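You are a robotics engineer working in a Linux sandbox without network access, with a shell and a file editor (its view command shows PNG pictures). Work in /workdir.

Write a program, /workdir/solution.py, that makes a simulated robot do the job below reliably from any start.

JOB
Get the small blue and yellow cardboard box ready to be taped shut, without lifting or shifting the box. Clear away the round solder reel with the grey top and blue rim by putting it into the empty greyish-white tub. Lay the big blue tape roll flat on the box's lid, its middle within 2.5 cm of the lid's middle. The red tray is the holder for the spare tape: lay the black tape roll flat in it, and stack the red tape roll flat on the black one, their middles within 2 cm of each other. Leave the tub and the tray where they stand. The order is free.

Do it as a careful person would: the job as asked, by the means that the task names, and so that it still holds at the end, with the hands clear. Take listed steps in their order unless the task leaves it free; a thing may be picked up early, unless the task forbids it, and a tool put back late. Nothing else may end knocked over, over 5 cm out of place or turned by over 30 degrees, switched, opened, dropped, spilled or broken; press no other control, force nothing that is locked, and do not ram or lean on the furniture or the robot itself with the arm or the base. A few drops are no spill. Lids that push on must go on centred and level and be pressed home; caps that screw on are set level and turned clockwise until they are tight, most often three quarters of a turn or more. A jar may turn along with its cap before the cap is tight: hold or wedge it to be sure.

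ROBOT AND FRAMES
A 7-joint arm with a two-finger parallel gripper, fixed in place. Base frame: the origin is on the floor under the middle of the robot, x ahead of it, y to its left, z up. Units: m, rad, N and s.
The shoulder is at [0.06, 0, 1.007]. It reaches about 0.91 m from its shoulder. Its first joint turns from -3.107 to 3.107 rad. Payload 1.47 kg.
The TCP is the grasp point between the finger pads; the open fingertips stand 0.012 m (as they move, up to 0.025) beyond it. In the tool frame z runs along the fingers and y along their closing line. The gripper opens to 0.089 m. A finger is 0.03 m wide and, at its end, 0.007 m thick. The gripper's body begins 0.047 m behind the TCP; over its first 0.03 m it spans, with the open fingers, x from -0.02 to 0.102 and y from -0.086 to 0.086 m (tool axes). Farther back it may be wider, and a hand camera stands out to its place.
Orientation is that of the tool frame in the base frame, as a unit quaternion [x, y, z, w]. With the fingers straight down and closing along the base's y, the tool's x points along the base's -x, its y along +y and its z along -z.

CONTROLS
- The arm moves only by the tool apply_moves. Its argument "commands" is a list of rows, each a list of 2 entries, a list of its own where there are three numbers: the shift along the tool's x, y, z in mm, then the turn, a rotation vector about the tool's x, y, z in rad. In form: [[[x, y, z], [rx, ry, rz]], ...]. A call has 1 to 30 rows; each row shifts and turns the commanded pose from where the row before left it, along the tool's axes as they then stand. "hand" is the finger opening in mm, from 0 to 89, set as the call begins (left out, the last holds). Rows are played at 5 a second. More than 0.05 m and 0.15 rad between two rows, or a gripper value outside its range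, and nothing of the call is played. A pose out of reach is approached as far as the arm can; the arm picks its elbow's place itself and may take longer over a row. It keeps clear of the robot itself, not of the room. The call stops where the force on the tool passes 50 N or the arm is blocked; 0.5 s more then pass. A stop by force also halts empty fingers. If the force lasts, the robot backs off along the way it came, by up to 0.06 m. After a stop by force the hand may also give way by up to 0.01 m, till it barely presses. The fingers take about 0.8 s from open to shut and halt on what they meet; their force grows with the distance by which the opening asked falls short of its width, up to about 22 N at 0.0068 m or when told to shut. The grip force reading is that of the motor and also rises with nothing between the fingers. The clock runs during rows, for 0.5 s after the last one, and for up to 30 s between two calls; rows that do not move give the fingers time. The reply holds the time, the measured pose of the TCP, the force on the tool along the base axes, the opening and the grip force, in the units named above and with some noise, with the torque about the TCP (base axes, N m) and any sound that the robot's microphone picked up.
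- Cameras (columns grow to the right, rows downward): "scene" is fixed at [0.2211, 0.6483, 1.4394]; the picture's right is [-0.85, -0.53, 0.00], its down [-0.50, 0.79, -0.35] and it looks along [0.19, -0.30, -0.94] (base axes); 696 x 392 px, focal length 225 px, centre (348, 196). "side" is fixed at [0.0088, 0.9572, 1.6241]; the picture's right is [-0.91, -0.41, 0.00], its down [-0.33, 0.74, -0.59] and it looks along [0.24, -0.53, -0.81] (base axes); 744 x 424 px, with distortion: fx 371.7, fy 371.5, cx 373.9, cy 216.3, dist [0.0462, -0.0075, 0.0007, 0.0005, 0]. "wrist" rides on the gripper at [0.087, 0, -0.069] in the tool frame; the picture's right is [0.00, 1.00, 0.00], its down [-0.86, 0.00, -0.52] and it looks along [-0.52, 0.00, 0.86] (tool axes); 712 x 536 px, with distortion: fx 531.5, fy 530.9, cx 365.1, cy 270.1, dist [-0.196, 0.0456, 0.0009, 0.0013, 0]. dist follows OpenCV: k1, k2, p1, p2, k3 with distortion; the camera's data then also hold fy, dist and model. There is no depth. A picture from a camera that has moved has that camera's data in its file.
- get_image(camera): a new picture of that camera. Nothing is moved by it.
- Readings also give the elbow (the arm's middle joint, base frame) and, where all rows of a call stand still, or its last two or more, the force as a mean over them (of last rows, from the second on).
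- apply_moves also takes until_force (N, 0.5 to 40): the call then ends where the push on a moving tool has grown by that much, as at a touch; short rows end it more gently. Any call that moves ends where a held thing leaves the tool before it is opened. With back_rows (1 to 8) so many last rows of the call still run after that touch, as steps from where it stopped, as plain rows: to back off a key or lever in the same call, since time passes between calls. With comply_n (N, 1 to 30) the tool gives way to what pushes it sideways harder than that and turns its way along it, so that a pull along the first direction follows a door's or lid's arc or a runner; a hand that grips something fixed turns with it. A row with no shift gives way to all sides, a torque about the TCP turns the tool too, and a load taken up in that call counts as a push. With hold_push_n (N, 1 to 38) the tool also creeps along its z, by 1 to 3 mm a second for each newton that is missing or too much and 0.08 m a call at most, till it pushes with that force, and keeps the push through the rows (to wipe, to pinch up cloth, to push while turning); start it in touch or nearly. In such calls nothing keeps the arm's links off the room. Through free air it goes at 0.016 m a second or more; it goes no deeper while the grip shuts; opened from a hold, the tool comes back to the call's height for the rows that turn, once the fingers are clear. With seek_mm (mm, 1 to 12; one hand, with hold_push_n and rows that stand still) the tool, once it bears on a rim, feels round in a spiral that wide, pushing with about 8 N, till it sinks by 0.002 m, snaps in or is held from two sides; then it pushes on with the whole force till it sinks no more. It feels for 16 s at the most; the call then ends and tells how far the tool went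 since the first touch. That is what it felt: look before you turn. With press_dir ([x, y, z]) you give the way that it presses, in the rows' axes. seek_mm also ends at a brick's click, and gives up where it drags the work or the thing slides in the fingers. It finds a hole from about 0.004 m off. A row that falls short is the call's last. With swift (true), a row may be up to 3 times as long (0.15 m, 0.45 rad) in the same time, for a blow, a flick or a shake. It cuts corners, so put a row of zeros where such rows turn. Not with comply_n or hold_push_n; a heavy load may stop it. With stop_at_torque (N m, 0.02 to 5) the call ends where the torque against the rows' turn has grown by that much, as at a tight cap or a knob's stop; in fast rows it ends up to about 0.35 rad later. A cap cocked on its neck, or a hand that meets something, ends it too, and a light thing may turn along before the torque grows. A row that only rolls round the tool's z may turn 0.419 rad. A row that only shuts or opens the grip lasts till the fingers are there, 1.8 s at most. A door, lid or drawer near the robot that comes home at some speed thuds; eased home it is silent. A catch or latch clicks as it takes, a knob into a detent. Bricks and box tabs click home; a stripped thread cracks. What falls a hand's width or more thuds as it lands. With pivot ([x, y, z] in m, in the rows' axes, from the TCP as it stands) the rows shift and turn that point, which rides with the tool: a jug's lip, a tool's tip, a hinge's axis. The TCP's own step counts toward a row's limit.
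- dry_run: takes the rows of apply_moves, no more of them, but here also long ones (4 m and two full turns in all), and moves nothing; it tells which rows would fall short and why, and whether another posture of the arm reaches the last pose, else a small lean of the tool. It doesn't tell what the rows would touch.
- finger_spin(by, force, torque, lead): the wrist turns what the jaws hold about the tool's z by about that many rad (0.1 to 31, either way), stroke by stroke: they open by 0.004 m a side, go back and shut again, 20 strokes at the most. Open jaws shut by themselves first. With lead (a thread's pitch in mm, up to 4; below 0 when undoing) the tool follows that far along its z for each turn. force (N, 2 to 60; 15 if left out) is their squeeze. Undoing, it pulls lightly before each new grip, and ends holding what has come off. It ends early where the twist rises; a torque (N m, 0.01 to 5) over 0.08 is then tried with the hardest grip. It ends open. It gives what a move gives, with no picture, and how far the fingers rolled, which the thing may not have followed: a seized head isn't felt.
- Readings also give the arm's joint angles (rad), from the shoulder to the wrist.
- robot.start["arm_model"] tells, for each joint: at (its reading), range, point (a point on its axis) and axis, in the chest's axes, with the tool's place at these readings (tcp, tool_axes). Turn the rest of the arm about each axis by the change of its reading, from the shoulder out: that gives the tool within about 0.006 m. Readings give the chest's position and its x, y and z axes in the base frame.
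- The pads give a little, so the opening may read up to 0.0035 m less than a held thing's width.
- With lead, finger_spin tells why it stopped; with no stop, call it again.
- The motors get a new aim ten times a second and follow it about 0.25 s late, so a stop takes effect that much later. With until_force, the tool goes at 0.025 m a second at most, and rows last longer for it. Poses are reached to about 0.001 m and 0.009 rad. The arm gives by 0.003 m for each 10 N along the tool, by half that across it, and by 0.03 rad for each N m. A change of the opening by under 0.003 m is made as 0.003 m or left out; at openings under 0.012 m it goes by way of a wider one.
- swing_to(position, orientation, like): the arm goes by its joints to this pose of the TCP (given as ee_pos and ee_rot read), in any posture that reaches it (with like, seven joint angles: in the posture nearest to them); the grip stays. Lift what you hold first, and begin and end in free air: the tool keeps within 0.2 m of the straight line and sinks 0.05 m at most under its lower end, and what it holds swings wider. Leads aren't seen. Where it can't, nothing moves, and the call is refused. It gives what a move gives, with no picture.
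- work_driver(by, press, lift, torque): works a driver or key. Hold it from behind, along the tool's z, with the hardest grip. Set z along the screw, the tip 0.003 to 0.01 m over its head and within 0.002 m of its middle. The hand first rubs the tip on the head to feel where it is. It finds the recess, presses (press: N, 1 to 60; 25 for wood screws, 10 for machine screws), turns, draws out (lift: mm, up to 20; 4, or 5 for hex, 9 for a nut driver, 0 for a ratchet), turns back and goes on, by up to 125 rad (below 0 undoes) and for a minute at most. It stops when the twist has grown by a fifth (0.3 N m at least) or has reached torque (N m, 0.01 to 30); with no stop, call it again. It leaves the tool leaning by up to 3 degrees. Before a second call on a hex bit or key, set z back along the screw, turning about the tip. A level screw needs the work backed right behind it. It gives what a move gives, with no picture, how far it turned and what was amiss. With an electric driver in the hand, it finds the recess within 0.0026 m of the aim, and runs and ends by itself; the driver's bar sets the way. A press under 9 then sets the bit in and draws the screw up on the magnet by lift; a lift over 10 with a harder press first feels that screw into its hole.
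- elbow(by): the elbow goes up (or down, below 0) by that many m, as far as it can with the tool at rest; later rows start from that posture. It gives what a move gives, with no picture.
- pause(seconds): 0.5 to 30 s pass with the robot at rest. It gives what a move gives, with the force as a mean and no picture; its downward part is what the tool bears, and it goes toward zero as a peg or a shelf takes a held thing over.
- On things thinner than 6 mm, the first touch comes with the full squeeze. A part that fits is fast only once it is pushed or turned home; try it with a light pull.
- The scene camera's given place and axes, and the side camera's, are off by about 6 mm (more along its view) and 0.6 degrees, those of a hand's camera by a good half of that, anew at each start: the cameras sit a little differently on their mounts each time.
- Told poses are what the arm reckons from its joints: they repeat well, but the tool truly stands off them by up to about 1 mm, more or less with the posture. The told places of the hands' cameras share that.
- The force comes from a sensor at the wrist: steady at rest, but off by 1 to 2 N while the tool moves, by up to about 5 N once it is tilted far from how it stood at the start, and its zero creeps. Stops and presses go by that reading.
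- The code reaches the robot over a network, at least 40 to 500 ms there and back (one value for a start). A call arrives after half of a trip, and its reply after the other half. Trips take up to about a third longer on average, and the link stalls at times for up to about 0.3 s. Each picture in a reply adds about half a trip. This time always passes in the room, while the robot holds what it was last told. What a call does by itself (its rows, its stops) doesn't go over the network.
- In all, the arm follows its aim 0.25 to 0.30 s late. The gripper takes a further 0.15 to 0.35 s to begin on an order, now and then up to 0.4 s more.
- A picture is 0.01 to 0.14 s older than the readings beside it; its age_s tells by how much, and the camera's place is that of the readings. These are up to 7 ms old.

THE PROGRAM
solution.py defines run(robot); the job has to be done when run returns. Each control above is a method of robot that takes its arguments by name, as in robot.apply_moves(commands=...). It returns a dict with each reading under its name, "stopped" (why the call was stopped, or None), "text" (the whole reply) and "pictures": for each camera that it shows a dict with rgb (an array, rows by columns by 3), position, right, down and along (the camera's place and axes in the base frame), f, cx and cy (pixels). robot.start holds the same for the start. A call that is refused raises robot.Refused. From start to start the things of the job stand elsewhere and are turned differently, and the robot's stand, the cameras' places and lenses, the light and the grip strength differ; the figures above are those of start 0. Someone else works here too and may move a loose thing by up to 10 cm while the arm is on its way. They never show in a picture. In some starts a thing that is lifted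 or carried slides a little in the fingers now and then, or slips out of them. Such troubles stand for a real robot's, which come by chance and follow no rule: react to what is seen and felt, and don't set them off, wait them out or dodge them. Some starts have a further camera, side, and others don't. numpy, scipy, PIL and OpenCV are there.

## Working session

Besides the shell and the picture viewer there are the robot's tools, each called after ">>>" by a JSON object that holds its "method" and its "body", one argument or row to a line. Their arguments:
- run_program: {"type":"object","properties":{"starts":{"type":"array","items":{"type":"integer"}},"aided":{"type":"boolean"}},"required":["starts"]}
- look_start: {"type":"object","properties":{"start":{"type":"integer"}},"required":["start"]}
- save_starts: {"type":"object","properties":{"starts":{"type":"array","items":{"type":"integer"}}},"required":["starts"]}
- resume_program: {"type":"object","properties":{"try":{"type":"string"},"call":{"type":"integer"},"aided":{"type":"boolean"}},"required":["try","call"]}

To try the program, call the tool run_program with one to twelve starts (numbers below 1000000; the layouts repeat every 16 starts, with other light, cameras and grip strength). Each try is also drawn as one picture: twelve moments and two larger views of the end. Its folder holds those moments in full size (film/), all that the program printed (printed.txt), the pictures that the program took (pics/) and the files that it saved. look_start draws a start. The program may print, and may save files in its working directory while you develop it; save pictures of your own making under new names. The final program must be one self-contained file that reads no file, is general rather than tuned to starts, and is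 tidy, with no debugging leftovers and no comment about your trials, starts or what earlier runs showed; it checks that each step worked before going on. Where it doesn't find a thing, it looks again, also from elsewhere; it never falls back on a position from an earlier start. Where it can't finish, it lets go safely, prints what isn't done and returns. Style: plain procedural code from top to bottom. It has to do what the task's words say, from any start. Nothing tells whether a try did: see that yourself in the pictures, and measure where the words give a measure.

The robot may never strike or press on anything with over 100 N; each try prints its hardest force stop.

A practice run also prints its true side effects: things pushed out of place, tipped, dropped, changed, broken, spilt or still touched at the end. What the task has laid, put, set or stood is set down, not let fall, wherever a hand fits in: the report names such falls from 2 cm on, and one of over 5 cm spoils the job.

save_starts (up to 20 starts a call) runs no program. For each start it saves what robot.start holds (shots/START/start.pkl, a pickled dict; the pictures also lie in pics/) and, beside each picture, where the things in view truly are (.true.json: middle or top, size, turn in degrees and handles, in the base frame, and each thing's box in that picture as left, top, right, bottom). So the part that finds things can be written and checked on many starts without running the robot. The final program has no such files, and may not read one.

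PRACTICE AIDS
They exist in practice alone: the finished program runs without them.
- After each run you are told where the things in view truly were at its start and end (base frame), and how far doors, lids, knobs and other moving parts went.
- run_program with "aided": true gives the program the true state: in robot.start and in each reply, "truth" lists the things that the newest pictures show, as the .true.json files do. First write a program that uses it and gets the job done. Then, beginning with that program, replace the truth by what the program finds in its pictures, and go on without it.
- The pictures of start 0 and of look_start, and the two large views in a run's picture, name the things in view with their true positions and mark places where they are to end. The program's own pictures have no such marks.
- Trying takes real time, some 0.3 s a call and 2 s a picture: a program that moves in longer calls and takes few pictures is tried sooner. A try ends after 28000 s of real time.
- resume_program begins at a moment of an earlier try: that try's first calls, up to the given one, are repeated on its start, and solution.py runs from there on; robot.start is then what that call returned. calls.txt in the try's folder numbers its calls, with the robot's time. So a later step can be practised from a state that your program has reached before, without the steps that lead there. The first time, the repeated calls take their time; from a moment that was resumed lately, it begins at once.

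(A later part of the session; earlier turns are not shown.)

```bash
    headings = np.radians(headings)
    here, pictures = azimuth(job, current_pose(job)), []
    for heading in headings if abs(headings[0] - here) < abs(headings[-1] - here) else headings[::-1]:
        spot = job['shoulder'] + radius * np.array([np.cos(heading), np.sin(heading), 0.0]) + 0.11 * UP
        travel(job, np.array([*spot, heading, lean]))
        pictures.append(job['robot'].get_image(camera='wrist')['pictures']['wrist'])
    return pictures


def note_sightings(job, views, names):
    """Keeps the best sighting of each thing; returns those that no picture shows."""
    missing = []
    for name in names:
        best = max((detect(view, name, job['bench']) for view in views), key=quality)
        if quality(best) > 0.55:
            job['seen'][name] = best
        else:
            missing.append(name)
    return missing


def survey(job, names):
    """Looks over the bench for some things, from further places while any is missing."""
    set_hand(job, WIDE_OPEN)
    for headings, radius, lean in (((15, 40, 65, 90), 0.56, CAMERA_DOWN), ((10, 28, 52, 78, 104), 0.70, 0.65),
                                   ((10, 32, 54, 76, 98, 120), 0.45, 0.50)):
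        pictures = sweep(job, headings, radius, lean)
        first = 'mount error' not in job
        if first:
            job['mount error'] = find_mount_error(pictures, job['reply']['opening'])
        views = [make_view(picture, job['reply']['opening'], job['mount error']) for picture in pictures]
        if first:
            job['bench'] = find_bench_height(views)
        names = note_sightings(job, views, names)
        if not names:
            break
    for name in names:
        job['seen'].pop(name, None)
    return not names


def sight(job, view, name):
    """Looks for a thing in a close picture, where it was last seen and round about, and keeps what is found."""
    last = job['seen'][name]
    found = refine(view, name, last['place'], last['turn'])
    if found is None or found['match'] < 0.85:
        found = max(found, detect(view, name, job['bench'], last['place'], 0.15), key=quality)
    if found:
        job['seen'][name] = found
    print(f'  sight {name}:', found and (found['place'].round(4), found['turn'][:, 2].round(2), round(found['match'], 2), round(found['shown'], 2)))  # DEBUG
    return found


def locate(job, name):
    """Finds a thing with the empty hand: from above its last place, from higher up, then anywhere on the bench."""
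    for distance, lean in ((0.28, 0.3), (0.40, CAMERA_DOWN), (None, None), (0.28, 0.45)):
        if distance is None:
            survey(job, [name])
        elif name in job['seen']:
            place = job['seen'][name]['place']
            poses = [camera_pose(job, place, azimuth(job, place), more, distance) for more in np.arange(lean, 0.9, 0.08)]
            pose = next((pose for pose in poses if within_reach(job, pose)), poses[-1])
            travel(job, at_least(pose, job['bench'] + SAFE_HEIGHT))
            found = sight(job, take_view(job), name)
            if found and found['shown'] > 0.6:
                return True
    return False


def settle_bench_height(job):
    """A close look at the tray tells the bench's height better than the survey does."""
    if locate(job, 'tray'):
        job['bench'] = job['seen']['tray']['place'][2] - THINGS['tray']['height']


# ------------------------------------------------------------------ planning

def obstacles(job, without):
    """What stands on the bench, as upright cylinders (x, y, radius, top)."""
    rows = [(0.0, 0.0, 0.0, 0.0)]
    for name, seen in job['seen'].items():
        if name in without:
            continue
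        thing, place = THINGS[name], seen['place']
        if name != 'tray':
            rows.append((place[0], place[1], thing['radius'], place[2] + thing['radius'] * tilt_of(seen)))
        if 'turns' in thing:
            rows += [(x, y, 0.002, z) for x, y, z in place + thing['edges'][::2, :3] @ seen['turn'].T]
    return np.array(rows)


def tilt_of(seen):
    return np.linalg.norm(seen['turn'][:2, 2])


def clearance(cylinders, pose, points):
    """The least distance between the cylinders and points that ride with the tool."""
    points = pose[:3] + points @ orientation(pose).T
    beside = np.linalg.norm(points[:, None, :2] - cylinders[:, :2], axis=2) - cylinders[:, 2]
    above = points[:, None, 2] - cylinders[:, 3]
    return (np.hypot(np.maximum(beside, 0), np.maximum(above, 0)) + np.minimum(np.maximum(beside, above), 0)).min()


def crowding(cylinders, pose, points):
    return (max(0.03 - clearance(cylinders, pose, points), 0) / 0.01) ** 2


def grasp_pose(job, name, yaw, lean, side):
    """The tool's pose for gripping a thing where it was last seen."""
    grip, seen = GRIPS[name], job['seen'][name]
    pose = np.array([0.0, 0.0, 0.0, yaw, lean])
    tool, axis = orientation(pose), seen['turn'][:, 2]
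    corner_drop = 0.015 * abs(tool[:, 0] @ axis)
    bite = min(grip['bite'], THINGS[name]['height'] - 0.003 - corner_drop)
    pose[:3] = seen['place'] - bite * axis - side * grip['aside'] * tool[:, 1] - tip_length(grip['width']) * tool[:, 2]
    return pose


def hold_of(name, seen, tcp, tool):
    """A thing's pose in the tool frame."""
    return {'name': name, 'place': tool.T @ (seen['place'] - tcp), 'turn': tool.T @ seen['turn']}


def level_lean(hold):
    """The lean at which a held thing lies level."""
    return np.arctan2(hold['turn'][0, 2], -hold['turn'][2, 2])


def release_pose(job, hold, target, yaw):
    """The tool's pose at which a held thing rests on its target. The fingers do not fit into the tub beside
    the reel, so there they stop just over the rim with the reel hanging inside."""
    pose = np.array([0.0, 0.0, 0.0, yaw, level_lean(hold)])
    tool, goal = orientation(pose), job['seen'][target]['place']
    body = body_points(hold['name'], tool @ hold['place'], tool @ hold['turn'])
    pose[:2] = (goal - body.mean(0))[:2]
    if target == 'tub':
        pose[2] = goal[2] + 0.001 - (hand_points(GRIPS[hold['name']]['width']) @ tool[2]).min()
    else:
        pose[2] = (job['bench'] + TRAY_FLOOR if target == 'tray' else goal[2]) - body[:, 2].min()
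    return pose


def plan_release(job, hold, target, yaw_now):
    """The best heading for setting a held thing down, and its cost."""
    name = hold['name']
    cylinders = obstacles(job, (name, target, 'tray' if target == 'black' else None))
    hand, heading = hand_points(GRIPS[name]['approach']), azimuth(job, job['seen'][target]['place'])
    options = [(np.inf, heading)]
    for turn in np.radians(np.arange(-120, 121, 15)):
        pose = release_pose(job, hold, target, heading + turn)
        if within_reach(job, pose) and within_reach(job, at_least(pose, job['bench'] + SAFE_HEIGHT)):
            cost = 0.4 * abs(turn) + 0.1 * abs(heading + turn - yaw_now) + crowding(cylinders, pose, hand)
            options.append((cost, heading + turn))
    return min(options)


def plan_grasp(job, name, target):
    """The heading, lean and side for a grip that is in reach and clear of the neighbours at both ends."""
    seen, grip = job['seen'][name], GRIPS[name]
    cylinders = obstacles(job, (name, 'box' if name == 'reel' and lies_on_box(job, name) else None))
    hand, heading = hand_points(grip['approach']), azimuth(job, seen['place'])
    options = []
    for side in (-1, 1) if grip['aside'] else (0,):
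        for lean in np.arange(0.0, 0.66, 0.05):
            for turn in np.radians(np.arange(-140, 141, 10)):
                pose = grasp_pose(job, name, heading + turn, lean, side)
                if within_reach(job, pose) and within_reach(job, at_least(pose, job['bench'] + SAFE_HEIGHT)):
                    cost = 0.4 * abs(turn) + 3 * lean + crowding(cylinders, pose, hand)
                    cost += 20 * abs(orientation(pose)[:, 1] @ seen['turn'][:, 2])
                    cost += sum(2 * np.cos(pose[3] - yaw) ** 2 for other, yaw in job['failed grips'] if other == name)
                    options.append((cost, pose[3], lean, side))
    best, releases = (np.inf, None), {}
    for cost, yaw, lean, side in sorted(options):
        if cost >= best[0]:
            break
        pose = grasp_pose(job, name, yaw, lean, side)
        hold = hold_of(name, seen, pose[:3], orientation(pose))
        key = round(level_lean(hold), 2), side
        if key not in releases:
            releases[key] = plan_release(job, hold, target, yaw)[0] + 10 * max(-key[0], key[0] - 0.6, 0)
        if cost + releases[key] < best[0]:
            best = (cost + releases[key], (yaw, lean, side))
    return best[1]


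def lies_on_box(job, name):
    return 'box' in job['seen'] and np.linalg.norm((job['seen'][name]['place'] - job['seen']['box']['place'])[:2]) < 0.04


def plan_carry(job, hold, start, goal):
    """Waypoints for a low way from above one pose to above another that keeps hand and load off everything."""
    cylinders = obstacles(job, (hold['name'],))
    body = body_points(hold['name'], hold['place'], hold['turn'])
    points = np.vstack([hand_points(GRIPS[hold['name']]['width']), body])
    hang = -min((body @ orientation(pose)[2]).min() for pose in (start, goal))
    way = (goal - start)[:2]
    across = np.array([-way[1], way[0], 0, 0, 0]) / max(np.linalg.norm(way), 1e-6)
    for height in job['bench'] + hang + np.arange(CARRY_HEIGHT, 0.19, 0.015):
        first, last = at_least(start, height), at_least(goal, height)
        middle = (first + last) / 2
        for between in [[]] + [[np.r_[(middle + bow * across)[:3], turned[3:]]]
                               for bow in (0, 0.03, -0.03) for turned in (middle, first, last)]:
            route = [first] + between + [last]
            poses = np.vstack([np.linspace(a, b, 15) for a, b in zip(route, route[1:])])
            if all(clearance(cylinders, pose, points) > 0.013 and within_reach(job, pose) for pose in poses):
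                return route
    return [first, last]


# ------------------------------------------------------------------ picking up and setting down

def holding(job, name):
    return abs(job['reply']['opening'] - GRIPS[name]['width']) < 0.006


def see_hold(job, view, hold):
    """Updates how a thing sits in the fingers, and hides it from further searches in that picture."""
    name = hold['name']
    place, turn = view['tcp'] + view['tool'] @ hold['place'], view['tool'] @ hold['turn']
    found = refine(view, name, place, turn, 0.01, 0.05)
    if found is None or found['match'] < 0.8:
        shifts = [view['tool'] @ (x, 0, z) for x in (-0.006, 0, 0.006) for z in (0, 0.006)]
        found = max([found] + [refine_tilted(view, name, place + shift, turn) for shift in shifts], key=quality)
    if found:
        hold.update(hold_of(name, found, view['tcp'], view['tool']))
        place, turn = found['place'], found['turn']
    print(f'  hold {name}:', hold['place'].round(4), hold['turn'][:, 2].round(2), found and (round(found['match'], 2), round(found['shown'], 2)), job['reply']['opening'])  # DEBUG
    hide(view, body_points(name, place, turn, 0.002))


def pick_up(job, name, target):
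    """Grips a thing and returns how it sits in the fingers, or None with the hand open and raised."""
    grip = GRIPS[name]
    for _ in range(3):
        plan, expected = plan_grasp(job, name, target), job['seen'][name]['place']
        if plan is None:
            return None
        print(f'  plan {name}:', np.round(plan, 2), 'clear', round(clearance(obstacles(job, (name,)), grasp_pose(job, name, *plan), hand_points(grip['approach'])), 3))  # DEBUG
        set_hand(job, WIDE_OPEN)
        if not travel(job, grasp_pose(job, name, *plan) + (grip['bite'] + 0.05) * RISE):
            return None
        set_hand(job, grip['approach'])
        if not sight(job, take_view(job), name):
            return None
        if np.linalg.norm(job['seen'][name]['place'] - expected) < 0.008:
            break
    else:
        return None
    pose, expected = grasp_pose(job, name, *plan), job['seen'][name]['place']
    move(job, pose + (grip['bite'] + 0.03) * RISE)
    arrived = move(job, pose, pace=0.004, until_force=4)
    view = take_view(job)
    still_there = sight(job, view, name) and np.linalg.norm(job['seen'][name]['place'] - expected) < 0.005
    if arrived and still_there:
        set_hand(job, 0.0)
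        if holding(job, name):
            hold = hold_of(name, job['seen'][name], view['tcp'], view['tool'])
            hold['place'][1] = plan[2] * grip['aside']
            hold['origin'] = pose
            return hold
        set_hand(job, grip['approach'])
    print('  grip failed', arrived, still_there, job['reply']['opening'], job['reply']['stopped'])  # DEBUG
    if still_there:
        job['failed grips'].append((name, plan[0]))
    move(job, at_least(current_pose(job), job['bench'] + SAFE_HEIGHT))
    return None


def carry(job, hold, goal):
    """Carries the load to above a pose. Tells whether it is still in the fingers there."""
    for pose in plan_carry(job, hold, current_pose(job), goal):
        print('  carry', pose.round(3))  # DEBUG
        if not (move(job, pose, pace=0.02) or holding(job, hold['name']) and move(job, pose, pace=0.02)):
            return False
    return holding(job, hold['name'])


def lower_and_let_go(job, hold, pose, overshoot):
    """Lowers the load until it touches, opens the fingers a little and draws the hand up."""
    name = hold['name']
    if move(job, pose + 0.006 * RISE, pace=0.004, until_force=4):
        move(job, pose - overshoot * RISE, pace=0.001, until_force=3)
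    print('  lowered', ((current_pose(job) - pose)[:3] * 1000).round(1), job['reply']['contact_force'], job['reply']['opening'], job['reply']['stopped'])  # DEBUG
    if not holding(job, name):
        return
    here = current_pose(job)
    if here[2] > pose[2] + 0.008 and overshoot == 0:
        return
    set_hand(job, GRIPS[name]['width'] + (0.016 if GRIPS[name]['aside'] else 0.009))
    job['seen'][name] = {'place': here[:3] + orientation(here) @ hold['place'], 'turn': np.eye(3)}
    move(job, here + 0.04 * RISE, pace=0.008)
    job['hold'] = None


def bring(job, hold, target):
    """Carries a held thing to its target and sets it down there."""
    name = hold['name']
    for attempt in range(4):
        cost, yaw = plan_release(job, hold, target, current_pose(job)[3])
        if cost == np.inf:
            return
        pose, expected = release_pose(job, hold, target, yaw), job['seen'][target]['place']
        back = (0.015 + 0.055 * pose[4]) * np.array([np.cos(yaw), np.sin(yaw), 0, 0, 0])
        if not carry(job, hold, pose - back + (0.04 + 0.04 * attempt) * RISE):
            return
        view = take_view(job)
        see_hold(job, view, hold)
        if sight(job, view, target) and np.linalg.norm(job['seen'][target]['place'] - expected) < 0.015:
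            pose = release_pose(job, hold, target, yaw)
            move(job, at_least(pose, current_pose(job)[2]), pace=0.01)
            if holding(job, name):
                lower_and_let_go(job, hold, pose, 0.0 if target == 'tub' else 0.008)
            return


def free_hand(job):
    """Ends with an empty hand: what is still held goes back where it came from, what fell is looked for below."""
    hold = job['hold']
    if hold and holding(job, hold['name']) and carry(job, hold, hold['origin'] + 0.02 * RISE):
        lower_and_let_go(job, hold, hold['origin'], 0.008)
    if job['hold']:
        here = current_pose(job)
        print(f"The {hold['name']} left the fingers.", here.round(3), job['reply']['opening'], job['reply']['stopped'])
        below = here[:3] + orientation(here) @ hold['place']
        below[2] = job['bench'] + THINGS[hold['name']]['height']
        job['seen'][hold['name']] = {'place': below, 'turn': np.eye(3)}
        job['hold'] = None
    move(job, at_least(current_pose(job), job['bench'] + SAFE_HEIGHT))
    set_hand(job, WIDE_OPEN)


# ------------------------------------------------------------------ the job

def lies_right(job, name, target):
    """Whether the last sightings show a thing where it belongs."""
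    seen, goal = job['seen'][name], job['seen'][target]['place']
    off = np.linalg.norm((seen['place'] - goal)[:2])
    if target == 'tub':
        return off < 0.025 and seen['place'][2] < goal[2] - 0.005
    rest = job['bench'] + TRAY_FLOOR if target == 'tray' else goal[2]
    flat = tilt_of(seen) < 0.1 and abs(seen['place'][2] - THINGS[name]['height'] - rest) < 0.007
    return flat and off < {'tray': 0.018, 'black': 0.012, 'box': 0.015}[target]


def do_step(job, name, target):
    """Moves one thing to its target until a look shows it there."""
    for attempt in range(8):
        if target not in job['seen'] and not locate(job, target):
            return False
        if (attempt > 0 or name not in job['seen'] or lies_right(job, name, target)) and not locate(job, name):
            return False
        if lies_right(job, name, target):
            return True
        if attempt < 7:
            job['hold'] = pick_up(job, name, target)
            if job['hold']:
                bring(job, job['hold'], target)
            free_hand(job)
    return False


def begin(robot):
    model = robot.start['arm_model']
    joints = np.array(model['point']) + robot.start['chest position']
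    fingers = np.array(model['tool_axes'])[:, 2]
    hand = np.array(model['tcp']) + robot.start['chest position'] - joints[5]
    return {'robot': robot, 'reply': robot.start, 'shoulder': joints[1],
            'arm length': np.linalg.norm(joints[3] - joints[1]) + np.linalg.norm(joints[5] - joints[3]),
            'hand length': hand @ fingers, 'wrist offset': np.linalg.norm(np.cross(hand, fingers)),
            'bench': robot.start['ee_pos'][2] - SAFE_HEIGHT, 'seen': {}, 'hold': None, 'failed grips': []}


def run(robot):
    job = begin(robot)
    survey(job, list(THINGS))
    print('mount', job['mount error'].round(4), 'bench', round(job['bench'], 4), {k: v['place'].round(3).tolist() for k, v in job['seen'].items()})  # DEBUG
    settle_bench_height(job)
    print('bench', job['bench'])  # DEBUG
    done = {}
    for name, target in STEPS:
        needs = {'red': 'black', 'blue': 'reel'}.get(name)
        done[name] = done.get(needs, True) and do_step(job, name, target)
    free_hand(job)
    for name, _ in STEPS:
        print('Done:' if done[name] else 'NOT done:', WORDS[name])
E
cat > dev.py <<'E'


_run = run
def run(robot):
    import builtins, traceback
    global print
    f = open('dbg.txt', 'w'); n = [0]; t = [0]
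    class P:
        start = robot.start; Refused = robot.Refused
        def __getattr__(s, k):
            def call(**a):
                r = getattr(robot, k)(**a); n[0] += 1; t[0] = r.get('t', t[0])
                if r.get('stopped') or 'sound' in r['text'] or 'heard' in r['text'] or 'short' in r['text']:
                    builtins.print(f'[{n[0]} {t[0]}] !!', r.get('stopped'), r.get('contact_force'), r.get('opening'), [l for l in r['text'].split('\n') if 'sound' in l or 'heard' in l or 'short' in l], file=f)
                return r
            return call
    def print(*a):
        builtins.print(f'[{n[0]} {t[0]}]', *a, file=f); f.flush()
        if str(a[0]).startswith(('NOT', 'The')): builtins.print(*a)
    np.set_printoptions(suppress=True, legacy='1.25')
    try: _run(P())
    except Exception: builtins.print(traceback.format_exc(), file=f); f.flush(); raise
E
cat main.py dev.py > solution.py
```

```text
(no output)
```

>>> {"method": "run_program", "body": {
  "starts": [32]
}}

```text
start 32: the program ran to its end; ended at 174 s after 118 calls; force stops 0; side effects: none; picture: runs/006_start32/film.png
truly, at the start (base frame, m): solder reel middle [0.424, 0.495, 0.762], turned 135.0 degrees; white parts tub middle [0.169, 0.8, 0.75], turned 77.0 degrees; blue tape roll middle [0.207, 0.52, 0.735], turned 48.0 degrees; flux paste box middle [0.424, 0.495, 0.735], turned 135.0 degrees; insulating tape middle [0.609, 0.118, 0.729], turned 82.0 degrees; red parts tray top [0.494, 0.316, 0.724], turned 102.0 degrees; insulating tape middle [0.701, 0.176, 0.729], turned 105.0 degrees
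truly, at the end (base frame, m): solder reel middle [0.166, 0.8, 0.736], turned 162.0 degrees; white parts tub middle [0.169, 0.8, 0.75], turned 77.0 degrees; blue tape roll middle [0.425, 0.495, 0.765], turned 28.0 degrees; flux paste box middle [0.424, 0.495, 0.735], turned 135.0 degrees; insulating tape middle [0.495, 0.317, 0.733], turned 99.0 degrees; red parts tray top [0.494, 0.316, 0.724], turned 102.0 degrees; insulating tape middle [0.495, 0.317, 0.752], turned 126.0 degrees; lid middle [0.587, 0.523, 0.863], turned -45.0 degrees; lid middle [0.636, 0.474, 0.863], turned -45.0 degrees; alcohol bottle middle [0.587, 0.523, 0.794], turned -45.0 degrees; glass dish middle [0.528, 0.578, 0.737], turned 135.0 degrees; distilled water bottle middle [0.636, 0.474, 0.794], turned -45.0 degrees; board scrubbing brush middle [0.387, 0.677, 0.728], turned 135.0 degrees; red parts tray middle [0.494, 0.316, 0.729], turned 102.0 degrees; scorched short fuse middle [0.422, 0.715, 0.725], turned 143.0 degrees; smoky plastic pot middle [0.633, 0.68, 0.745], turned 135.0 degrees
truly, parts that move: temperature dial turns from -120 (shut) to 120 (open) degrees: -120 at the start, -120 to -120 on the way, -120 at the end
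```

```bash
cd /workdir; cut -c1-260 runs/006*/dbg.txt
```

```text
[9 13.5] mount [ 0.0029 -0.0015 -0.0002] bench 0.727 {'black': [0.611, 0.117, 0.744], 'red': [0.702, 0.178, 0.745], 'blue': [0.211, 0.518, 0.752], 'reel': [0.426, 0.492, 0.779], 'tub': [0.171, 0.795, 0.782], 'box': [0.427, 0.495, 0.75], 'tray': [0.497, 0.315, 
[11 24.7]   sight tray: (array([0.495 , 0.3151, 0.7368]), array([0., 0., 1.]), 1.0, 1.0)
[11 24.7] bench 0.7187656001871333
[11 24.7]   plan black: [0.21 0.   0.  ] clear 0.057
[16 31.1]   sight black: (array([0.6083, 0.1179, 0.7385]), array([0., 0., 1.]), 1.0, 1.0)
[18 35.3] !! stopped in row 12: the force on the tool changed by as much as was asked; the commanded pose now lies on the row's line, as far along as the tool got [-0.3, -0.5, 1.1] 0.08 []
[19 35.3]   sight black: (array([0.5922, 0.1758, 0.7385]), array([0., 0., 1.]), 1.0, 0.38)
[19 35.3]   grip failed False False 0.08 stopped in row 12: the force on the tool changed by as much as was asked; the commanded pose now lies on the row's line, as far along as the tool got
[24 41.1]   sight black: (array([0.5928, 0.1755, 0.7381]), array([0., 0., 1.]), 1.0, 1.0)
[24 41.1]   plan black: [0.32 0.   0.  ] clear 0.049
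[29 46.6]   sight black: (array([0.5924, 0.1758, 0.7383]), array([0., 0., 1.]), 1.0, 1.0)
[32 50.8]   sight black: (array([0.5922, 0.1759, 0.7383]), array([0., 0., 1.]), 1.0, 1.0)
[34 53.9]   carry [0.593 0.176 0.787 0.319 0.002]
[35 55.2]   carry [0.483 0.307 0.787 0.627 0.003]
[37 57.6]   hold black: [-0.0009 -0.0001  0.005 ] [ 0. -0. -1.] (1.0, 1.0) 0.0621
[37 57.6]   sight tray: (array([0.4943, 0.3155, 0.7366]), array([0., 0., 1.]), 1.0, 0.61)
[40 63.8] !! stopped in row 9: the force on the tool changed by as much as was asked; the commanded pose now lies on the row's line, as far along as the tool got [-0.2, -0.2, 0.5] 0.0621 []
[40 63.8]   lowered [0.4 1.1 0.7] [-0.2, -0.2, 0.5] 0.0621 stopped in row 9: the force on the tool changed by as much as was asked; the commanded pose now lies on the row's line, as far along as the tool got
[46 71.3]   sight black: (array([0.4958, 0.3162, 0.7423]), array([0., 0., 1.]), 1.0, 1.0)
[46 71.3]   plan red: [0.27 0.   0.  ] clear 0.13
[51 77.8]   sight red: (array([0.7003, 0.1756, 0.738 ]), array([0., 0., 1.]), 0.96, 1.0)
[51 77.8]   plan red: [0.27 0.   0.  ] clear 0.126
[55 81.5]   sight red: (array([0.7001, 0.1755, 0.738 ]), array([0., 0., 1.]), 0.97, 1.0)
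[58 85.8]   sight red: (array([0.6998, 0.1756, 0.7379]), array([0., 0., 1.]), 0.96, 1.0)
[60 88.9]   carry [0.701 0.175 0.789 0.261 0.   ]
[61 90.2]   carry [0.484 0.308 0.807 0.627 0.001]
[63 93.4]   hold red: [-0.0005 -0.0001  0.0065] [-0.  0. -1.] (0.94, 0.88) 0.0621
[63 93.4]   sight black: (array([0.4947, 0.3161, 0.7423]), array([0., 0., 1.]), 1.0, 0.61)
[66 99.6] !! stopped in row 9: the force on the tool changed by as much as was asked; the commanded pose now lies on the row's line, as far along as the tool got [0.2, -0.4, 0.2] 0.0621 []
[66 99.6]   lowered [-0.3 -0.3  0.1] [0.2, -0.4, 0.2] 0.0621 stopped in row 9: the force on the tool changed by as much as was asked; the commanded pose now lies on the row's line, as far along as the tool got
[72 107.1]   sight red: (array([0.4959, 0.3157, 0.7607]), array([0., 0., 1.]), 0.91, 1.0)
[72 107.1]   plan reel: [0.93 0.45 0.  ] clear 0.019
[77 113.2]   sight reel: (array([0.4244, 0.4941, 0.7733]), array([0., 0., 1.]), 0.96, 1.0)
[80 116.9]   sight reel: (array([0.424 , 0.4943, 0.7731]), array([0., 0., 1.]), 0.94, 1.0)
[82 120.0]   carry [0.418 0.487 0.799 0.933 0.451]
[83 120.9]   carry [0.164 0.746 0.849 1.432 0.453]
[85 125.4]   hold reel: [ 0.0025 -0.0001  0.0148] [ 0.44 -0.01 -0.9 ] (0.91, 0.83) 0.0563
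[85 125.4]   sight tub: (array([0.1692, 0.7988, 0.7792]), array([0., 0., 1.]), 0.97, 0.73)
[88 131.8]   lowered [ 0.1  0.6 -0.6] [-0.2, 0.2, -1.1] 0.0563 None
[94 138.6]   sight reel: (array([0.1676, 0.7996, 0.7469]), array([0., 0., 1.]), 0.88, 1.0)
[94 138.6]   plan blue: [ 1.29  0.   -1.  ] clear 0.07
[99 146.3]   sight blue: (array([0.2073, 0.5181, 0.7493]), array([0., 0., 1.]), 0.98, 0.9)
[102 150.9]   sight blue: (array([0.2073, 0.5185, 0.7493]), array([0., 0., 1.]), 0.91, 0.64)
[104 153.4]   carry [0.241 0.508 0.795 1.287 0.   ]
[105 154.7]   carry [0.446 0.461 0.821 0.933 0.   ]
[107 157.6]   hold blue: [-0.0003 -0.0346  0.0012] [ 0.01  0.   -1.  ] (0.86, 0.57) 0.0227
[107 157.6]   sight box: (array([0.4235, 0.4937, 0.7484]), array([0., 0., 1.]), 1.0, 0.46)
[110 163.9] !! stopped in row 9: the force on the tool changed by as much as was asked; the commanded pose now lies on the row's line, as far along as the tool got [0.0, -0.3, -0.7] 0.0227 []
[110 163.9]   lowered [0.1 0.3 0.7] [0.0, -0.3, -0.7] 0.0227 stopped in row 9: the force on the tool changed by as much as was asked; the commanded pose now lies on the row's line, as far along as the tool got
[116 171.7]   sight blue: (array([0.4254, 0.4943, 0.7794]), array([0., 0., 1.]), 0.92, 1.0)
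[118 173.6] Done: lay the black tape in the tray
[118 173.6] Done: stack the red tape on the black one
[118 173.6] Done: put the solder reel into the tub
[118 173.6] Done: lay the blue roll on the box
```

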